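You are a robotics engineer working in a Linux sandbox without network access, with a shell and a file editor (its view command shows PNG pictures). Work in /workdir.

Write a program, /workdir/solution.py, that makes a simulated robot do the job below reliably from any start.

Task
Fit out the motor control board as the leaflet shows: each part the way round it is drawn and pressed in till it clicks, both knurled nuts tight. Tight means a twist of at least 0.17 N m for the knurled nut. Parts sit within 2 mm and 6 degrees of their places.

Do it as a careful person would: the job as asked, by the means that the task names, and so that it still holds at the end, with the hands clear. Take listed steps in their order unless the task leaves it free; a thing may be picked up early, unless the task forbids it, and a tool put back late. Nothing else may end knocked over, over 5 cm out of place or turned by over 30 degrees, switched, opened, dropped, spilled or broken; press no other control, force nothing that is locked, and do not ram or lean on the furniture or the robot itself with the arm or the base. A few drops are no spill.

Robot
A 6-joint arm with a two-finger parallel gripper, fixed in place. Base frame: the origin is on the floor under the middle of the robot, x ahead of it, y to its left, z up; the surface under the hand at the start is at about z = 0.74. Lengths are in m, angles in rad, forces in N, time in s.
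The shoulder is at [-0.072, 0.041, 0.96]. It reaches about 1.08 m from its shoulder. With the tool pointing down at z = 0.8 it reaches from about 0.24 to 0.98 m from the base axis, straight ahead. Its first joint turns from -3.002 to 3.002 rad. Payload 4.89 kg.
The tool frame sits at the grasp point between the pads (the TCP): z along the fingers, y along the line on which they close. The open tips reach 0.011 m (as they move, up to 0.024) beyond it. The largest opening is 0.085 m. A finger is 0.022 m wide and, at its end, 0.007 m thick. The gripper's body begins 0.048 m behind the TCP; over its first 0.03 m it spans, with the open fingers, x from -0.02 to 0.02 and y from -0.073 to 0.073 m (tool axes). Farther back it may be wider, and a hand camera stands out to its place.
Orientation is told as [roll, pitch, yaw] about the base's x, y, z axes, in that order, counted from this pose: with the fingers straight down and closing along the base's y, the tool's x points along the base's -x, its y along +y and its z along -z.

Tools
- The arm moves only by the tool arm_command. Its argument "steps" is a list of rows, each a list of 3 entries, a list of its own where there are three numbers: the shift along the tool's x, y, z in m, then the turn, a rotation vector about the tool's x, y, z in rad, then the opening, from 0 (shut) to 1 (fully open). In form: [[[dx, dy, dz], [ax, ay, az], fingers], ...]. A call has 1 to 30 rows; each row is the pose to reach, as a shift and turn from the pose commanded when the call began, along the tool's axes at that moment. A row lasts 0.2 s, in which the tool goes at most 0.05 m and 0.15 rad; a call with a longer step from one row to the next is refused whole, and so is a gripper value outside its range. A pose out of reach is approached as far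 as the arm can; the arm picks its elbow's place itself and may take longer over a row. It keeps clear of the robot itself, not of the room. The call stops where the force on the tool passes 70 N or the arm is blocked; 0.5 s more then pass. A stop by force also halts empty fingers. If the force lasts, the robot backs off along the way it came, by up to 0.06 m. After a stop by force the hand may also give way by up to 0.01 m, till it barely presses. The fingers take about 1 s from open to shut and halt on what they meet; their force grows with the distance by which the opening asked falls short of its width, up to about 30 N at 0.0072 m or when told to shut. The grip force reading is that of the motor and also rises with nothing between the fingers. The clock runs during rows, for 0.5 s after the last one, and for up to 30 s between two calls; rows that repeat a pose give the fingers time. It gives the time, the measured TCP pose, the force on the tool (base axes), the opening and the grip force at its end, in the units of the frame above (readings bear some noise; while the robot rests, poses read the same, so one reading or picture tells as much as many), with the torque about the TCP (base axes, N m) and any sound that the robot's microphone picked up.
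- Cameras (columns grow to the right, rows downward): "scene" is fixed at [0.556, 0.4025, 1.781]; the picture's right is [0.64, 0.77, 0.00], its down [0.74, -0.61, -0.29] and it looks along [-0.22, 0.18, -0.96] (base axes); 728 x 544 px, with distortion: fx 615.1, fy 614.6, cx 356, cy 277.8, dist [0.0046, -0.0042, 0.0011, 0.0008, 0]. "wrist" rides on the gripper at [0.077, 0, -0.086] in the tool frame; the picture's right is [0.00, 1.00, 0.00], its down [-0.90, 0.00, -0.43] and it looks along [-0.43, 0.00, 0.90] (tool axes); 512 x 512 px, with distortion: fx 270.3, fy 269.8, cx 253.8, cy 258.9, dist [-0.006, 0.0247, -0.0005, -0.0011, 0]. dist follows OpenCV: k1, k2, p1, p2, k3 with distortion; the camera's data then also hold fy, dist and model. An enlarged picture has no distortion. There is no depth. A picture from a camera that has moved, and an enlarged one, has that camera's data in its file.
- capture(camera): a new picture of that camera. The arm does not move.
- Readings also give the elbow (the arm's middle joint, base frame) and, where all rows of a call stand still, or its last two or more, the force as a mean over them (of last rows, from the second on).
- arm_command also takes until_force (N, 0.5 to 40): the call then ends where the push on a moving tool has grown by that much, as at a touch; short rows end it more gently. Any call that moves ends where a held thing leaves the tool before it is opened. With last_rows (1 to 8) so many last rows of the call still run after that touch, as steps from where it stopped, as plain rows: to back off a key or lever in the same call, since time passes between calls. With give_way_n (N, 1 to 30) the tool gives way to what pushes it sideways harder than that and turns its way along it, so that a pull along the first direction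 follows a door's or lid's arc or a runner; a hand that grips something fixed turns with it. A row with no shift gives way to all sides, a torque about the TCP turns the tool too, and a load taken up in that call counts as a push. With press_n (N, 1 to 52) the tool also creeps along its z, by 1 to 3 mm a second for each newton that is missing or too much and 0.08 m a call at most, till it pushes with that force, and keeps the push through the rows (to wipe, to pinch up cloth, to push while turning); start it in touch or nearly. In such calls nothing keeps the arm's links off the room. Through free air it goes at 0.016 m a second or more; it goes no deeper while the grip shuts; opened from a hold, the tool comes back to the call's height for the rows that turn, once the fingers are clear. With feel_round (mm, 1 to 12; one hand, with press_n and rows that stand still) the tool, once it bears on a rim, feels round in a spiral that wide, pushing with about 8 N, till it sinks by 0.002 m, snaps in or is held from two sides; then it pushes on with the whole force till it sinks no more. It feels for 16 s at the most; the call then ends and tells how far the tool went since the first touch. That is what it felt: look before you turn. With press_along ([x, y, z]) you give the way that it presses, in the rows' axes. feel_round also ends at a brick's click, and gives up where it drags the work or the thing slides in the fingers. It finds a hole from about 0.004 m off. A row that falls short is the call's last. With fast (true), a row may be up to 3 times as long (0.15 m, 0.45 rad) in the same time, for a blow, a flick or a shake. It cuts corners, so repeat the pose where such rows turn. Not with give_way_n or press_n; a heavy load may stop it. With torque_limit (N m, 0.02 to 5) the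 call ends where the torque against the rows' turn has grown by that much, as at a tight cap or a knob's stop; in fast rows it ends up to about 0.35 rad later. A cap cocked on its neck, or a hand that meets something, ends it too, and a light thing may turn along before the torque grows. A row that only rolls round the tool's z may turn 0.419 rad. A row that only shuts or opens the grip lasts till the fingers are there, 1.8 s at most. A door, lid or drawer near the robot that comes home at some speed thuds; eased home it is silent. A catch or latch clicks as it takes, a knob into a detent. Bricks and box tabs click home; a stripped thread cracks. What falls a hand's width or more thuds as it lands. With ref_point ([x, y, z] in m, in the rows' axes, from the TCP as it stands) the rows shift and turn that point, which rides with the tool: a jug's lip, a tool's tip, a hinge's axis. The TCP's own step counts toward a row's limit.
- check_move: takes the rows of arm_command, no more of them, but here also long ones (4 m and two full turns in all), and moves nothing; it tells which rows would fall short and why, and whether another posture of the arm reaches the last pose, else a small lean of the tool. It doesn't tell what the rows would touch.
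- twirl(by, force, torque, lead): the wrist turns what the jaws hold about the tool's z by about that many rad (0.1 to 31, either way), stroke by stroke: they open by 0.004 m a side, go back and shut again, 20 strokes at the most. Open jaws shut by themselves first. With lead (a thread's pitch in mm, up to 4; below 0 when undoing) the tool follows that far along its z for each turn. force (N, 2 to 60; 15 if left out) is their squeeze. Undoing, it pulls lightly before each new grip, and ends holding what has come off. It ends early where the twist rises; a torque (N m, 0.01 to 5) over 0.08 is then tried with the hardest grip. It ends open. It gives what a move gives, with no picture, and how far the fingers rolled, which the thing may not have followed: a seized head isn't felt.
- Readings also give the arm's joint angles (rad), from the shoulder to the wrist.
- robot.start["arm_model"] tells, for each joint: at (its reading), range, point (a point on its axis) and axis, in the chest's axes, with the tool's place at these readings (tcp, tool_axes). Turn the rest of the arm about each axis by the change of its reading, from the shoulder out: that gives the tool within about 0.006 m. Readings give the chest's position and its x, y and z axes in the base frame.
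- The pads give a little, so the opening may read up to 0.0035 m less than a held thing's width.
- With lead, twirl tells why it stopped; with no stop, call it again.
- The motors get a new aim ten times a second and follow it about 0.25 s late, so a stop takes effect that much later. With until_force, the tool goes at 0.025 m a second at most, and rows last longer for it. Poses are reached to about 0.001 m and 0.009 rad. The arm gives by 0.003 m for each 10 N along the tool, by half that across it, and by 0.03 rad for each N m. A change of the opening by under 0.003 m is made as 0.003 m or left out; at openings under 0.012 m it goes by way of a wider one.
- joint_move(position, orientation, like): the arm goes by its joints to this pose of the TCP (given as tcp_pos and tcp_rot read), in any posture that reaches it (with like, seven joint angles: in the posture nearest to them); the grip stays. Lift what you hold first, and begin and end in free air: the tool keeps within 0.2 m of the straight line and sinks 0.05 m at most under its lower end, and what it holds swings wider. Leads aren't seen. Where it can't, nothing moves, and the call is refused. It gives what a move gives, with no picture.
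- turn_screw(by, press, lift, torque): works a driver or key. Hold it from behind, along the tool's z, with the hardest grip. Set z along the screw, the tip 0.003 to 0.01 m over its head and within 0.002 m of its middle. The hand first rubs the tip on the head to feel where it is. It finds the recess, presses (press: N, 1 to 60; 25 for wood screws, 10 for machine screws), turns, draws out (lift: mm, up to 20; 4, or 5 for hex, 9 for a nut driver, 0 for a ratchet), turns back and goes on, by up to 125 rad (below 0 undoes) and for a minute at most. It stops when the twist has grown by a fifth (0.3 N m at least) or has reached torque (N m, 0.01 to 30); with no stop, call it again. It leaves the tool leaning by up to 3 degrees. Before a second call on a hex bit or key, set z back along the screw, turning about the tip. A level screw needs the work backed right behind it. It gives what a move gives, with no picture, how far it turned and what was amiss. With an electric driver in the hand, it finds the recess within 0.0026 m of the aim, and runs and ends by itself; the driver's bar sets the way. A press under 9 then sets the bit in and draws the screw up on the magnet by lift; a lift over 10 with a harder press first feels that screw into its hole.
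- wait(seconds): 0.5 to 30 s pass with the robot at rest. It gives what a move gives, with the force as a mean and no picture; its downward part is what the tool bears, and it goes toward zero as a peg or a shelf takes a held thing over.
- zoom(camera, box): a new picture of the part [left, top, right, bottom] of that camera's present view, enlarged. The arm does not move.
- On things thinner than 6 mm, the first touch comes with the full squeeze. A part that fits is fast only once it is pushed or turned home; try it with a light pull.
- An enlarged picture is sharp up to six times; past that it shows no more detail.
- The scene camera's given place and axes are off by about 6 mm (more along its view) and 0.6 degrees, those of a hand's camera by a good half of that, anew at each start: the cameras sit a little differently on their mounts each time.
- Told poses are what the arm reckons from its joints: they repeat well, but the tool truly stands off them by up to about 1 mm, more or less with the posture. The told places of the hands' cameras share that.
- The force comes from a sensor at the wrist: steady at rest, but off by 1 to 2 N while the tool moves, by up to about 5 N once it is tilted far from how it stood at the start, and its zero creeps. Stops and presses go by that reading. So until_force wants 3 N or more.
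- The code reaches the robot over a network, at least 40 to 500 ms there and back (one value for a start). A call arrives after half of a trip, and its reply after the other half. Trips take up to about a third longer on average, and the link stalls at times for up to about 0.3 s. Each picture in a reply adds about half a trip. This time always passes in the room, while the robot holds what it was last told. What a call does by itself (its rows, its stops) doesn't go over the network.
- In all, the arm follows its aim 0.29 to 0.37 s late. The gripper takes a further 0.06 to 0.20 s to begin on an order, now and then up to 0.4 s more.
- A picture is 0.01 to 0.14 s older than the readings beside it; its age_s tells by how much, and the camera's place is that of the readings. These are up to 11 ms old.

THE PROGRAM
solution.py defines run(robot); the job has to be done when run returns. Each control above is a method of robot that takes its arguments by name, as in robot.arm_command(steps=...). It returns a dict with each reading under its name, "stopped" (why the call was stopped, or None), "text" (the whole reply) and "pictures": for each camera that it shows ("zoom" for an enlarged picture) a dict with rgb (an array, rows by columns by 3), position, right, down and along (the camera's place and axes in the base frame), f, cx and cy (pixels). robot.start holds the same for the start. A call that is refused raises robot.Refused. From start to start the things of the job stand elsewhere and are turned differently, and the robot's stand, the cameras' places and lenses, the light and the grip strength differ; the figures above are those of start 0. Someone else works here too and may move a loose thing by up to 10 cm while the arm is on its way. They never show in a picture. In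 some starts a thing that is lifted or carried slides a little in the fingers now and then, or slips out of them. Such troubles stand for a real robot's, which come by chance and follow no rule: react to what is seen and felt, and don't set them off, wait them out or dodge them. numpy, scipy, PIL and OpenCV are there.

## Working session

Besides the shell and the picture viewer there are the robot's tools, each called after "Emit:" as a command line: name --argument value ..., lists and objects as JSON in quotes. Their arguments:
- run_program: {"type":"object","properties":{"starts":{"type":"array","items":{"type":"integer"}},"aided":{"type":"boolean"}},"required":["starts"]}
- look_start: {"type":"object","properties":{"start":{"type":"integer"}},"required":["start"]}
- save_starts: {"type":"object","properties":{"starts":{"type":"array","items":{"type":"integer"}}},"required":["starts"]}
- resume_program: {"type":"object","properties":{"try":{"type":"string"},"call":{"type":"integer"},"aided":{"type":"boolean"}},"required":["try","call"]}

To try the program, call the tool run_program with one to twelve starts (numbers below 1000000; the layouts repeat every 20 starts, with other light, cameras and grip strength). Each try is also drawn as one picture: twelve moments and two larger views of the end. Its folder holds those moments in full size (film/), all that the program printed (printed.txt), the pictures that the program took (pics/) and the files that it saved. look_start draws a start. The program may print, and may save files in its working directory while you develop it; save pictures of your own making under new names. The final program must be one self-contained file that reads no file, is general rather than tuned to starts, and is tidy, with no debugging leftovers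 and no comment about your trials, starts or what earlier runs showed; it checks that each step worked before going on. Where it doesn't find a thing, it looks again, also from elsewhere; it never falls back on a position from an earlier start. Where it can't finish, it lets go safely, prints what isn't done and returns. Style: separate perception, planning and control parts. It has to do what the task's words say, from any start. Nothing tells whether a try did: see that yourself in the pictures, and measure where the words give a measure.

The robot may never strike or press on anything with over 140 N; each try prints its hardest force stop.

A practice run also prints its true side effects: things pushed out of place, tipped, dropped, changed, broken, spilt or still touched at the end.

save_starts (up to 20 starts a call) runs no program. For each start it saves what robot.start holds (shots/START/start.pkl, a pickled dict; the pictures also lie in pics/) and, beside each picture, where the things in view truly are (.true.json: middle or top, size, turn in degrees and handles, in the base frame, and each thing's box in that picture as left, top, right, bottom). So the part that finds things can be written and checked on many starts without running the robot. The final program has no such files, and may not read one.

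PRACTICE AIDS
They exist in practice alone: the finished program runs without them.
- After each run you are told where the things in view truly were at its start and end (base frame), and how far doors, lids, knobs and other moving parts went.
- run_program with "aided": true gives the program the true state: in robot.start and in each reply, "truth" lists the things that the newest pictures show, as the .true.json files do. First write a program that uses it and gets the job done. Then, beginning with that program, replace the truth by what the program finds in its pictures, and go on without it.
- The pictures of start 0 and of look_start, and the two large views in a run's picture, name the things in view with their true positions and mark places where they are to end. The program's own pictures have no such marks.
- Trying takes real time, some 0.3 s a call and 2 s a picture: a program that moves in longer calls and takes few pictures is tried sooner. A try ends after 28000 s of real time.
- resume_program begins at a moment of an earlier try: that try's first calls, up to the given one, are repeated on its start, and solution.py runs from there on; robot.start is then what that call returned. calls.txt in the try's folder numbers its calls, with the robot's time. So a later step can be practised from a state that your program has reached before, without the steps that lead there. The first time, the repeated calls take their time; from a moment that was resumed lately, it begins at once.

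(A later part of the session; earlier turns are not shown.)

```bash
cd /workdir; ls; ls dev | head -100; cat dev/mk.sh; wc -l dev/p*.py solution.py; ls runs | tail -20
```

```text
dev
pics
runs
shots
solution.py
start0
base.txt
board.pkl
board2.pkl
boot0.pkl
boot1.pkl
cal.pkl
d.py
dbg.py
e.py
embed.py
embedded.pkl
epi.pkl
fake.py
he.pkl
lab.pkl
mk.sh
nv.py
old1
p0_head.py
p1_shapes.py
p2_models.py
p3_colour.py
p3_fit.py
p4_cal.py
p4_held.py
p4_map.py
p4_search.py
p5_space.py
p6_grasp.py
p6_old.txt
p7_arm.py
p8_survey.py
p9_hand.py
pa_job.py
pal.pkl
parts.pkl
pb_run.py
short.sed
st.py
st2.py
t_board.py
t_board2.py
t_body.py
t_boot.py
t_cal.py
t_col.py
t_colour0.py
t_dev.py
t_epi.py
t_epi2.py
t_epi3.py
t_f.py
t_f2.py
t_far.py
t_he.py
t_hold.py
t_lab.py
t_leaf.py
t_leaf0.py
t_m.py
t_m2.py
t_map.py
t_mc.py
t_pal.py
t_parts.py
t_pinch.py
t_plan.py
t_plan2.py
t_sc.py
t_search.py
t_slide.py
t_tune.py
t_why.py
t_world.py
u.py
x1.py
x2.py
x3.py
x4.py
x5.py
x6.py
x7.py
x8.py
x9.py
x_base.py
xa.py
xb.py
xf.py
#!/bin/bash
cd /workdir/dev; for f in "$@"; do cat $f.py; done > /workdir/solution.py
    83 dev/p0_head.py
    88 dev/p1_shapes.py
   251 dev/p2_models.py
    74 dev/p3_colour.py
   268 dev/p3_fit.py
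    42 dev/p4_cal.py
    74 dev/p4_held.py
   176 dev/p4_map.py
   129 dev/p4_search.py
   282 dev/p5_space.py
   277 dev/p6_grasp.py
   170 dev/p7_arm.py
   173 dev/p8_survey.py
   327 dev/p9_hand.py
   122 dev/pa_job.py
    12 dev/pb_run.py
  2589 solution.py
  5137 total
021_start29
021_start31
021_start32
021_start33
021_start35
021_start36
021_start38
021_start39
022_start41
022_start42
022_start44
022_start46
022_start47
022_start48
022_start49
022_start50
022_start54
022_start55
022_start57
022_start58
```

```bash
cd /workdir; ls runs/002_start0/pics/ | head -40; cat dev/p0_head.py; cat dev/p2_models.py
```

```text
000_scene.json
000_scene.png
000_wrist.json
000_wrist.png
001_zoom.json
001_zoom.png
002_zoom.json
002_zoom.png
003_zoom.json
003_zoom.png
004_zoom.json
004_zoom.png
005_zoom.json
005_zoom.png
"""Fit out the motor control board as its leaflet shows.

The file has five parts: geometry helpers, shape models, perception, planning and control.
Lengths are in metres, except in the model tables, which are in millimetres.
"""
import itertools
from contextlib import suppress
from dataclasses import dataclass, field
from functools import cache, cached_property

import cv2
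import numpy as np
from scipy import ndimage
from scipy.optimize import least_squares
from scipy.spatial.transform import Rotation

MM = 1e-3
DEG = np.pi / 180
EX, EY, EZ = np.eye(3)
DOWN = np.diag([-1.0, 1.0, -1.0])
TABLE_HEIGHT = 0.74


# ======================================================================================
# Geometry helpers. A pose is a 4 x 4 matrix.
# ======================================================================================

def unit(v):
    v = np.asarray(v, float)
    return v / np.maximum(np.linalg.norm(v, axis=-1, keepdims=True), 1e-12)


def rot(vector):
    return cv2.Rodrigues(np.asarray(vector, float).reshape(3, 1))[0]


def rotvec(R):
    return Rotation.from_matrix(R).as_rotvec()


def pose(R=None, p=(0, 0, 0)):
    T = np.eye(4)
    if R is not None:
        T[:3, :3] = R
    T[:3, 3] = p
    return T


def inv(T):
    return pose(T[:3, :3].T, -T[:3, :3].T @ T[:3, 3])


def apply(T, points):
    return np.asarray(points) @ T[:3, :3].T + T[:3, 3]


def shifted(T, by):
    return pose(T[:3, :3], T[:3, 3] + by)


def flat_pose(p, yaw):
    return pose(rot(EZ * yaw), p)


def yaw_of(T):
    return np.arctan2(T[1, 0], T[0, 0])


def angle_between(A, B):
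    return np.arccos(np.clip((np.sum(A[:3, :3] * B[:3, :3]) - 1) / 2, -1, 1))


def distance_between(A, B):
    return np.linalg.norm(A[:3, 3] - B[:3, 3])


def turn_onto(a, b):
    """The smallest rotation that takes direction a onto direction b."""
    axis = np.cross(a, b)
    if np.linalg.norm(axis) < 1e-9:
        axis = np.cross(a, EX if abs(a[0]) < 0.9 else EY)
    return rot(unit(axis) * np.arccos(np.clip(unit(a) @ unit(b), -1, 1)))



def unbounded(solid):
    return Solid(solid.faces)


def unseen(solid):
    return Solid([], solid.bounds)


def pin_row(count, span, y):
    pins = [unbounded(block(x, y, 0.64, 0.64, -6, 0, GOLD)) for x in np.linspace(-span / 2, span / 2, count)]
    return pins + [unseen(block(0, y, span + 0.64, 0.64, -6, 0, GOLD))]


def plug_in_card(count, rows, length, width, colour, sink_colour):
    """Two pin headers under a small circuit board that carries a heat sink."""
    solids = [block(0, 0, length, width, 2.5, 4.1, colour, 0.2), unseen(block(1.5, 0, 12, 12, 4.1, 15.9, sink_colour)),
              unbounded(block(1.5, 0, 12, 12, 4.1, 6.9, sink_colour))]
    solids += [unbounded(block(1.5, (i - 2) * 2.68, 12, 1.28, 6.9, 15.9, sink_colour)) for i in range(5)]
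    for y in (-rows / 2, rows / 2):
        solids += [block(0, y, length, 2.5, 0, 2.5, BLACK)] + pin_row(count, length - 2.4, y)
    return solids


def driver_solids():
    return plug_in_card(8, 12.7, 20.25, 15.25, PURPLE, BLUE) + [block(-7.6, 0, 4.8, 8, 4.1, 8.45, WHITE, 0.4)]


def processor_solids():
    return plug_in_card(17, 15.2, 43.75, 17.9, NAVY, METAL) + [
        block(-17.9, 0, 9.7, 8.4, 4.1, 7.8, METAL, 0.7), block(15.4, 0, 4.9, 4.9, 4.1, 5.9, BLACK)]


def terminal_solids():
    solids = [block(0, 0, 21, 12.9, 0, 15, GREEN, 0.5), block(0, 4.26, 20.9, 4.35, 15, 19, ORANGE, 0.5),
              block(0, 0, 18, 6.4, -5.75, 0, GREEN), block(0, 0, 18, 6.4, -7, -5.75, GREEN, taper=0.7)]
    return solids + [decal(circle((i - 1.5) * 5, -1.9, 3.5, 8), 15, METAL) for i in range(4)]


def radio_solids():
    return pin_row(8, 17.9, 0) + [block(0, 0, 21.9, 5.8, 0, 3, BLACK), block(0, 0, 21.9, 1.62, 3, 29.9, RED, 0.2),
                                  block(0, -2.6, 16, 3.58, 5.8, 21.9, METAL, 0.4)]


def relay_solids():
    blades = [block(x, y, 6.2, 0.8, -7.4, 0, GOLD) for x in (-5, 5) for y in (-8, 8)]
    return blades + [block(0, 0, 25.9, 25.8, 0, 23.8, BLACK, 0.8), decal(rectangle(0, -8.5, 22.3, 5.2), 23.8, WHITE)]


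def fuse_solids(colour):
    blades = [block(x, 0, 5.3, 0.7, -6.5, 0, METAL) for x in (-4.6, 4.6)]
    return blades + [block(0, 0, 18.9, 4.5, 0, 11, colour, 0.4), block(0, 0, 18.9, 5.6, 11, 13, colour, 0.4)]


def bridge_solids():
    solids = [prism(rounded(0, 0, 41.4, 41.4, 3), 0, 4, ORANGE), prism(rounded(0, 0, 40.2, 40.2, 2.8), 4, 16, BLACK)]
    around = (np.arange(16) + 8.5) * np.pi / 8
    for side in (-1, 1):
        end = rounded(side * 70, 0, 16, 18, 7)
        inboard = side * end[:, 0] < 70
        end[inboard] = rounded(side * 70, 0, 16, 18, 0.05)[inboard]
        hole = np.c_[side * 70 + 3.6 * np.cos(around), 3.6 * np.sin(around)]
        solids += [block(side * 41.35, 0, 41.3, 18, 0, 4, ORANGE), tube(end, hole, 0, 4, ORANGE)]
    return solids


def nut_solids():
    solids = [tube(circle(0, 0, d, 24), circle(0, 0, 7.5, 24), *z, MIRROR) for d, z in ((24.1, (4, 14)), (13.4, (0, 4)))]
    return [Solid([(q, m if np.ptp(q[:, 2]) else SILVER, bevel) for q, m, bevel in s.faces], s.bounds) for s in solids]


PCB_TOP, SOCKET_HEIGHT, MAT_TOP, HOLDER_TOP = 14.0, 8.7, 8.0, 16.4
SEAT, SHOULDER, POST_TOP = PCB_TOP + SOCKET_HEIGHT, PCB_TOP + 32.2, PCB_TOP + 50
WALL = 212.0
COLUMNS = (-68, -36, -4, 28)
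POSTS = ((-90, 6), (50, 6))
FUSE_PADS = ((YELLOW, -8), (SKY, 19), (RED, 46))
FUSE_HOLDERS, RADIO_HOLDER = ((-79.5, -68), (-22, -68), (35.5, -68)), (55, 67)


def sockets(x, y, length, width, rows, z, material, turned=False):
    """One socket, or two that lie the given distance apart."""
    places = [(x + d, y, width, length) if turned else (x, y + d, length, width) for d in {-rows / 2, rows / 2}]
    return [socket(*place, z, z + SOCKET_HEIGHT, material, 1.86, 0.86) for place in places]


def board_solids():
    z = PCB_TOP
    solids = [prism(rounded(0, 0, 210, 140, 7), 0, 8, BLACK), block(0, 0, 196, 124, z - 1.6, z, PCB)]
    solids += sockets(-56, -38, 46.7, 5.1, 15.2, z, BLACK) + sockets(8, -38, 23.1, 5.1, 0, z, BLACK)
    solids += sockets(72, -41, 20.45, 5.1, 16, z, BLACK)
    marks = [(-84, -38, 3.7, 8.1, WHITE), (8, -46, 16.2, 4.2, WHITE), (72, -58.5, 24.2, 4.2, WHITE)]
    for x in COLUMNS:
        solids += sockets(x, 6, 23.1, 5.1, 12.7, z, BLACK) + sockets(x, 44, 22.3, 10.7, 0, z, GREEN)
        marks += [(x - 14.7, 6, 3.7, 8.1, WHITE), (x, 53.5, 21.1, 3, ORANGE)]
    for colour, y in FUSE_PADS:
        solids += sockets(78, y, 18.6, 5.1, 0, z, BLACK)
        marks.append((78, y, 26.1, 14.2, colour))
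    solids += [decal(rectangle(*mark[:4]), z, mark[4]) for mark in marks]
    for post in POSTS:
        solids += [prism(circle(*post, 9, 12), z, SHOULDER, GOLD), prism(circle(*post, 6, 12), SHOULDER, POST_TOP, METAL)]
    solids += [prism(circle(x, y, 4.7, 8), z, z + 1, METAL) for x in (-93, 93) for y in (-57, 57)]
    return solids + [prism(circle(x, -54, 8, 12), z, z + 10.6, BLACK) for x in (28, 40)]


def mat_solids():
    return [block(0, 0, 240, 220, 0, MAT_TOP, MAT), decal(rectangle(0, -103, 90, 9), MAT_TOP, WHITE)]


def left_mat_solids():
    solids = mat_solids() + sockets(-45, 68.4, 46.7, 5.1, 15.2, MAT_TOP, WHITE)
    for i in range(4):
        solids += sockets(56 * i - 84, 4.4, 22.3, 10.7, 0, MAT_TOP, WHITE, i == 2)
        solids += sockets(56 * i - 84, -62, 23.1, 5.1, 12.7, MAT_TOP, WHITE, i == 1)
    return solids + sockets(*RADIO_HOLDER, 23.1, 5.1, 0, MAT_TOP, WHITE)


def right_mat_solids():
    solids = mat_solids() + sockets(-78, -5, 20.45, 5.1, 16, MAT_TOP, WHITE, True)
    for place in FUSE_HOLDERS:
        solids += sockets(*place, 18.6, 5.1, 0, MAT_TOP, WHITE)
    return solids + [block(x, 66, 6, 24, MAT_TOP, MAT_TOP + 7, WHITE) for x in (-45, 45)]


def leaflet_solids():
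    """A card folded like a tent; its front foot runs along x through the origin."""
    def at(x, up, side):
        return x, 138 + side * 138 * (1 - up), 265 * up

    xs, ups = np.linspace(-210, 210, 7), np.linspace(0, 1, 6)
    quads = [[at(a, c, -1), at(b, c, -1), at(b, d, -1), at(a, d, -1)]
             for a, b in zip(xs, xs[1:]) for c, d in zip(ups, ups[1:])]
    quads += [[at(210 * s, c, -s), at(210 * s, c, s), at(210 * s, d, s), at(210 * s, d, -s)]
              for s in (-1, 1) for c, d in zip(ups, 0.999 * ups[1:])]
    return [Solid([(np.array(quad), CARD, 0.0) for quad in quads])]


def finger_tip(gap):
    """How far the finger tips reach beyond the TCP at this opening."""
    return np.sqrt(0.0575 ** 2 - (gap / 2 - 0.0057) ** 2) - 0.0333


@cache
def pads_shape(gap):
    """The two finger pads as they look, in the tool's frame."""
    middle = finger_tip(gap) / MM - 18.2
    outline = rounded(0, middle, 22, 37.4, 4.7)
    outline[:8] = rounded(0, middle, 22, 37.4, 0.05)[:8]
    solids = []
    for side in (-1, 1):
        for near, far, material in ((0, 1.55, BLACK), (1.55, 6.6, PAD)):
            layer = prism(outline, *sorted(side * (gap / MM / 2 + d) for d in (near, far)), material)
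            solids.append(Solid([(q[:, [0, 2, 1]] * [1, -1, 1], m, bevel) for q, m, bevel in layer.faces]))
    return Shape(solids)


@dataclass
class Grip:
    """A block of a part (mm) that the jaws can squeeze along one of the part's axes, covering the least area at least."""
    axis: int
    low: tuple
    high: tuple
    cost: float = 0.0
    spin: float = 0.0
    least: float = 6.0


@dataclass(eq=False)
class Kind:
    """rests: the ways in which it can be set down, as (direction of down, turns left till upright).

    twins: turns after which it is the same again. disguises: turns about its core after which it only
    looks much the same. lean: how far the hand may lean while fitting it. telltale: colours that give it away.
    """
    name: str
    shape: Shape
    telltale: tuple = ()
    grips: tuple = ()
    rests: tuple = (((0, 0, -1), 0),)
    twins: tuple = (np.eye(4),)
    lean: float = 25 * DEG
    core: tuple = (0, 0, 0)
    disguises: tuple = (rot(EZ * np.pi),)


def all_round(low, high, top=None):
    return Grip(0, low, high), Grip(1, low, high), Grip(2, (*low[:2], top[0]), (*high[:2], top[1]), 3)


def card_kind(name, solids, telltale, length, width):
    side = np.arctan2(width / 2 - 6, 11.8)
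    grips = (Grip(1, (-4.5, -6, 4.1), (7.5, 6, 15.9)), Grip(0, (-4.5, -6, 4.1), (7.5, 6, 15.9), 0.6),
             Grip(0, (length[0], -width / 2, 1), (length[1], width / 2, 4.1), 0.3),
             Grip(1, (length[0], -width / 2, 0), (length[1], width / 2, 4.1), 0.8),
             Grip(2, (-4.5, -6, -6), (7.5, 6, 15.9), 3))
    rests = (((0, 0, -1), 0), *(((0, s * np.cos(side), np.sin(side)), 1) for s in (-1, 1)))
    return Kind(name, Shape(solids, 1.007), telltale, grips, rests, core=EZ * 7 * MM)


HALF_TURN = (np.eye(4), pose(rot(EZ * np.pi)))
CUBE_TURNS = [A @ B @ C for A in (np.eye(3), rot(EZ * np.pi / 2)) for B in (np.roll(np.eye(3), k, 0) for k in range(3))
              for C in (np.eye(3), rot(EX * np.pi), rot(EY * np.pi), rot(EZ * np.pi))]
BLOCK_RESTS = (((0, 0, -1), 0), ((0, -1, 0), 1), ((0, 1, 0), 1), ((-1, 0, 0), 1), ((1, 0, 0), 1))

DRIVER = card_kind("motor driver", driver_solids(), (PURPLE, BLUE), (-10.15, 10.15), 15.3)
PROCESSOR = card_kind("processor card", processor_solids(), (NAVY,), (-22.75, 21.9), 17.9)
TERMINAL = Kind("terminal block", Shape(terminal_solids(), 1.002), (GREEN,),
                all_round((-10.5, -6.5, 0), (10.5, 6.5, 15), (-7, 19)), BLOCK_RESTS, core=EZ * 7.5 * MM, disguises=CUBE_TURNS[1:4])
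RELAY = Kind("relay", Shape(relay_solids()), (BLACK,), all_round((-13, -13, 0), (13, 13, 24), (-7.5, 24)), BLOCK_RESTS,
             core=EZ * 11.9 * MM, disguises=CUBE_TURNS[1:])
RADIO = Kind("radio card", Shape(radio_solids()), (RED,),
             (Grip(1, (-8, -4.4, 5.8), (8, 0.8, 22)), Grip(0, (-11, -0.8, 3), (11, 0.8, 30), 1),
              Grip(0, (-11, -2.9, 0), (11, 2.9, 3), 2), Grip(0, (-8, -4.4, 5.8), (8, -0.8, 22), 2, least=2)),
             (((0, -1, 0), 1), ((0, 1, 0.08), 1)), lean=60 * DEG, core=EZ * 14 * MM)
FUSES = [Kind(f"{name} fuse", Shape(fuse_solids(colour)), (colour,),
              (Grip(0, (-9.45, -2.3, 0), (9.45, 2.3, 13)), Grip(1, (-9.45, -2.85, 7), (9.45, 2.85, 13), 0.3),
               Grip(1, (-7.2, -0.35, -6.5), (7.2, 0.35, 0), 2), Grip(2, (-7.2, -0.6, -6.5), (7.2, 0.6, 13), 3)),
              (((0, -1, -0.05), 1), ((0, 1, -0.05), 1)), HALF_TURN, 60 * DEG,
              EZ * 6.5 * MM, (rot(EX * np.pi),))
         for name, (colour, _) in zip(("yellow", "blue", "red"), FUSE_PADS)]
BRIDGE = Kind("fan bridge", Shape(bridge_solids()), (ORANGE, BLACK),
              (Grip(1, (-17, -20, 4), (17, 20, 16)), Grip(0, (-20, -17, 4), (20, 17, 16), 0.5)),
              BLOCK_RESTS[:3], HALF_TURN, disguises=())
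NUT = Kind("knurled nut", Shape(nut_solids()), (SILVER,),
           tuple(Grip(1, (-3, -12, 4), (3, 12, 14), spin=a * DEG) for a in range(0, 180, 30)),
           (BLOCK_RESTS[0], *BLOCK_RESTS[3:]), tuple(pose(rot(EZ * a * DEG)) for a in range(0, 360, 45)), lean=1 * DEG,
           core=EZ * 9 * MM, disguises=(rot(EX * np.pi),))
BOARD = Kind("board", Shape(board_solids()), (PCB, BLACK))
MATS = [Kind(f"{side} mat", Shape(solids), (MAT,), disguises=[rot(EZ * k * np.pi / 2) for k in (1, 2, 3)])
        for side, solids in (("left", left_mat_solids()), ("right", right_mat_solids()))]
LEAFLET = Kind("leaflet", Shape(leaflet_solids()), disguises=())
LEAFLET_FOOT = Shape([decal(rectangle(0, 0, 520, 56), 0, WOOD), decal(rectangle(0, 20, 420, 40), 1, CARD)])

# The leaflet's steps in their order: each part with its place on the board. The models above
# are built the way round in which the leaflet draws them.
STEPS = [[(kind, pose(p=np.array(place) * MM)) for kind, place in step] for step in (
    [(DRIVER, (x, 6, SEAT)) for x in COLUMNS],
    [(TERMINAL, (x, 44, SEAT)) for x in COLUMNS],
    [(RADIO, (8, -38, SEAT)), (PROCESSOR, (-56, -38, SEAT))],
    [(kind, (78, y, SEAT)) for kind, (_, y) in zip(FUSES, FUSE_PADS)] + [(RELAY, (72, -41, SEAT))],
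    [(BRIDGE, (-20, 6, SHOULDER))],
    [(NUT, (*post, SHOULDER + 4)) for post in POSTS])]
PLACES = [place for step in STEPS for place in step]
PART_KINDS = list(dict.fromkeys(kind for kind, _ in PLACES))

# The holders on the mats in which a thin part can be stood for a new grip, as (holder, mat, place on the mat).
HOLDERS = {kind: [(Kind("holder", Shape([socket(0, 0, length, 5.45, MAT_TOP - HOLDER_TOP, 0, WHITE, 1.9, 0.95)])), mat,
                   pose(p=np.array([*place, HOLDER_TOP]) * MM)) for place in places]
           for kinds, length, mat, places in (([RADIO], 23.55, MATS[0], [RADIO_HOLDER]), (FUSES, 19.05, MATS[1], FUSE_HOLDERS))
           for kind in kinds}
```

```bash
cd /workdir/dev; cat > /tmp/s.py <<'E'
import cv2,glob,numpy as np
fs=sorted(glob.glob('/workdir/runs/002_start0/pics/00[1-5]_zoom.png'))
for f in fs: print(f,cv2.imread(f).shape)
ims=[cv2.resize(cv2.imread(f),(520,520)) for f in fs]
ims.append(np.zeros_like(ims[0]))
cv2.imwrite('/tmp/a.png',np.vstack([np.hstack(ims[:3]),np.hstack(ims[3:])]))
E
python3 /tmp/s.py
```

```text
/workdir/runs/002_start0/pics/001_zoom.png (543, 728, 3)
/workdir/runs/002_start0/pics/002_zoom.png (543, 728, 3)
/workdir/runs/002_start0/pics/003_zoom.png (543, 728, 3)
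/workdir/runs/002_start0/pics/004_zoom.png (543, 728, 3)
/workdir/runs/002_start0/pics/005_zoom.png (543, 728, 3)
```

View /tmp/a.png

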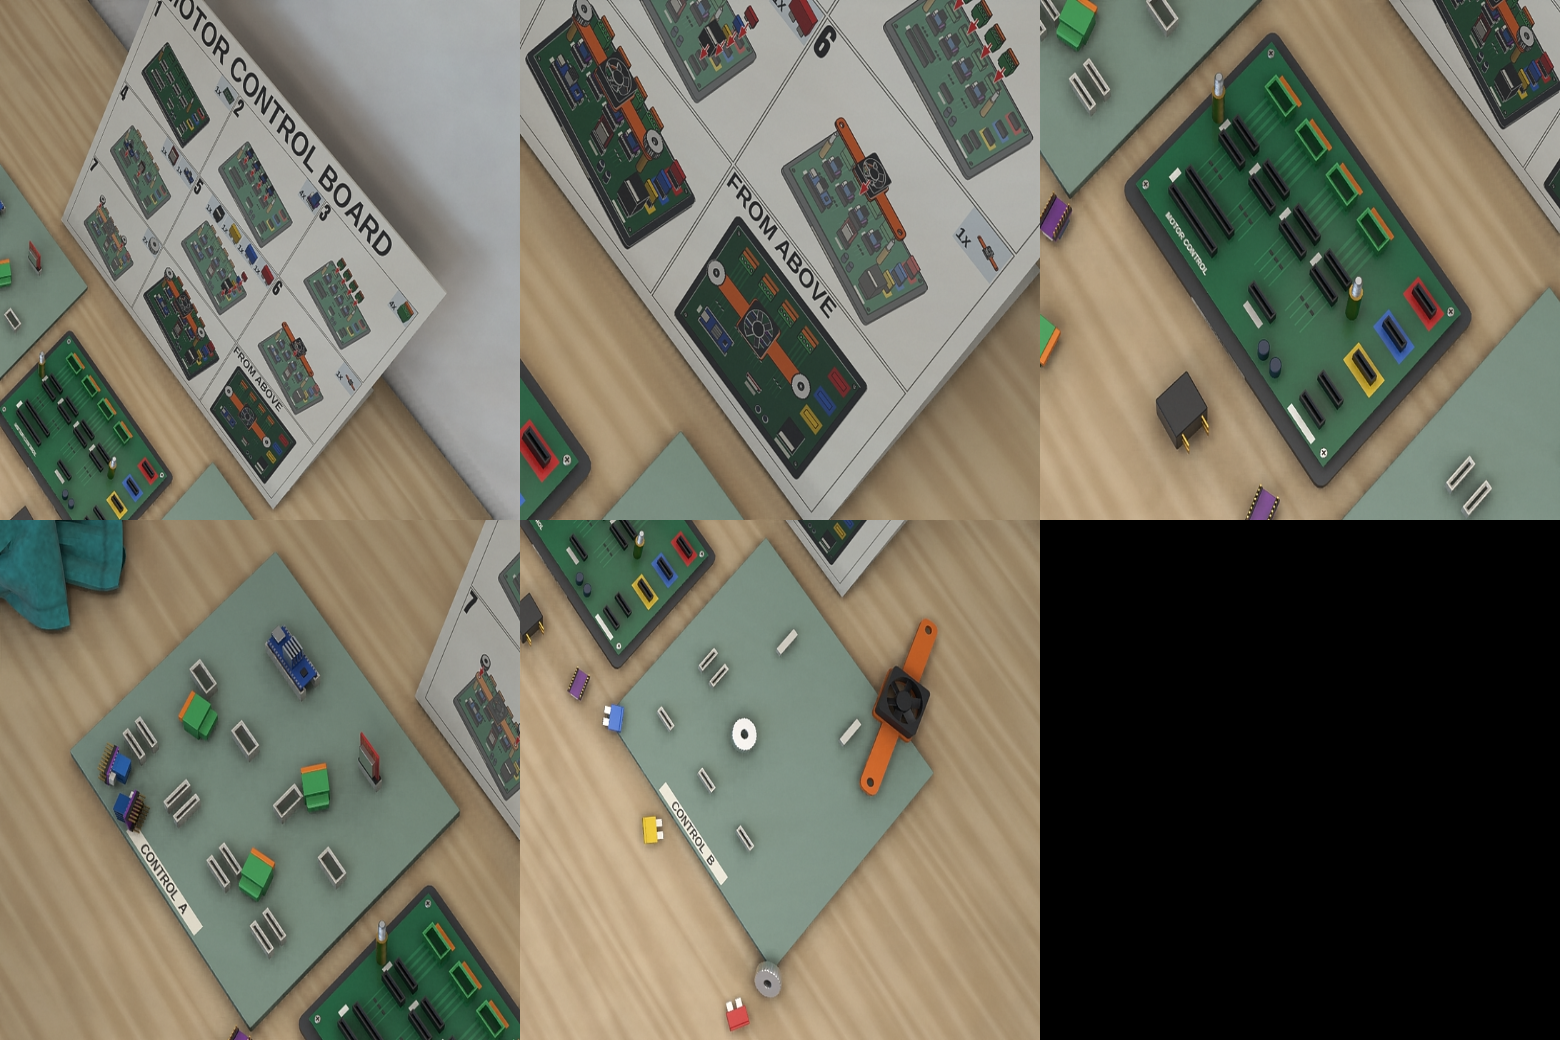

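```bash
cd /workdir/runs; ls -d 00[1-6]*; for d in 003* 004*; do echo $d; ls $d/pics/*.png | wc -l; cat $d/calls.txt | head -40 | cut -c1-160; done
```

```text
002_start0
003_start4
004_start4
005_start0
005_start1
005_start9
006_start11
006_start6
006_start9
003_start4
2
004_start4
12
1 0.1 s zoom
2 0.2 s zoom
3 0.3 s zoom
4 0.4 s zoom
5 0.5 s zoom
6 0.7 s zoom
7 0.8 s zoom
8 0.9 s zoom
9 1.0 s zoom
10 1.9 s arm_command
11 2.0 s check_move
12 4.1 s joint_move
13 4.2 s capture
14 5.3 s waitcat: 003_start4/calls.txt: No such file or directory
```

```bash
cd /workdir/runs; for d in 005_start0 005_start1 005_start9 006_start11 ; do echo $d; ls $d/pics/*.png | wc -l; done; cat > /tmp/s.py <<'E'
import cv2,glob,numpy as np
fs=sorted(glob.glob('/workdir/runs/004_start4/pics/*.png'))
ims=[cv2.resize(cv2.imread(f),(390,300)) for f in fs]
for f,i in zip(fs,ims): cv2.putText(i,f[-13:],(5,20),0,0.6,(0,0,255),2)
while len(ims)%4: ims.append(np.zeros_like(ims[0]))
cv2.imwrite('/tmp/a.png',np.vstack([np.hstack(ims[i:i+4]) for i in range(0,len(ims),4)]))
E
python3 /tmp/s.py
```

```text
005_start0
30
005_start1
30
005_start9
30
006_start11
80
```

View /tmp/a.png

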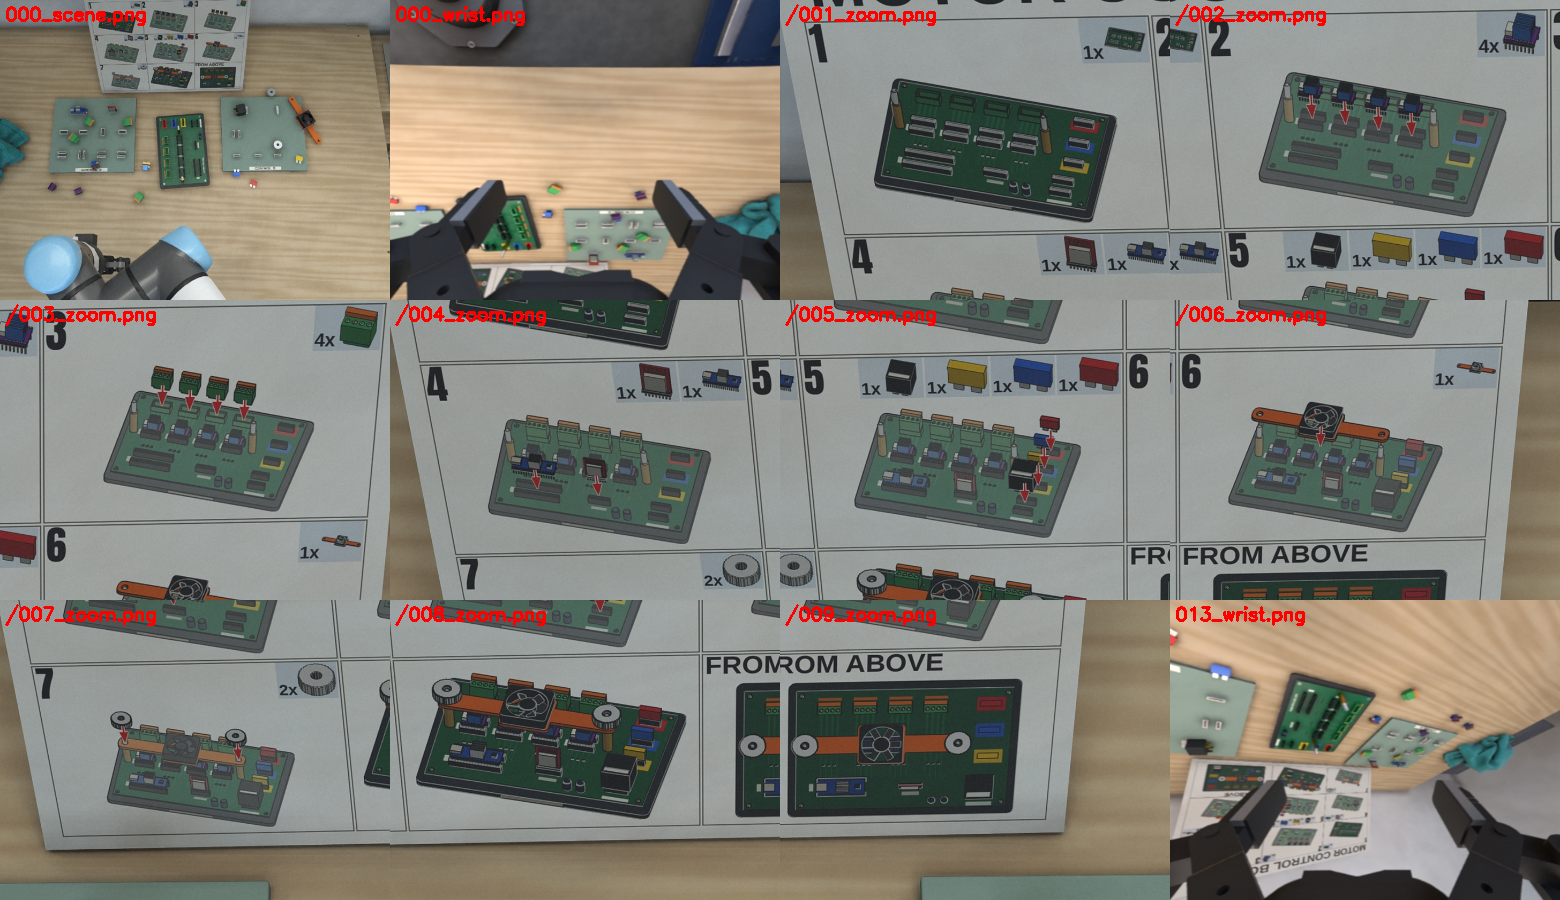

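```bash
cd /workdir/runs; cat > /tmp/s.py <<'E'
import cv2,glob,numpy as np
a=cv2.imread('/workdir/runs/004_start4/pics/005_zoom.png'); b=cv2.imread('/workdir/runs/004_start4/pics/009_zoom.png')
print(a.shape)
A=cv2.resize(a[90:190,130:650],None,fx=3,fy=3,interpolation=cv2.INTER_CUBIC)
B=cv2.resize(b[130:410,0:520],None,fx=3,fy=3,interpolation=cv2.INTER_CUBIC)
im=np.vstack([A,B]).astype(float)
cv2.imwrite('/tmp/a.png',np.clip(im*1.5,0,255).astype(np.uint8))
E
python3 /tmp/s.py
```

```text
(543, 728, 3)
```

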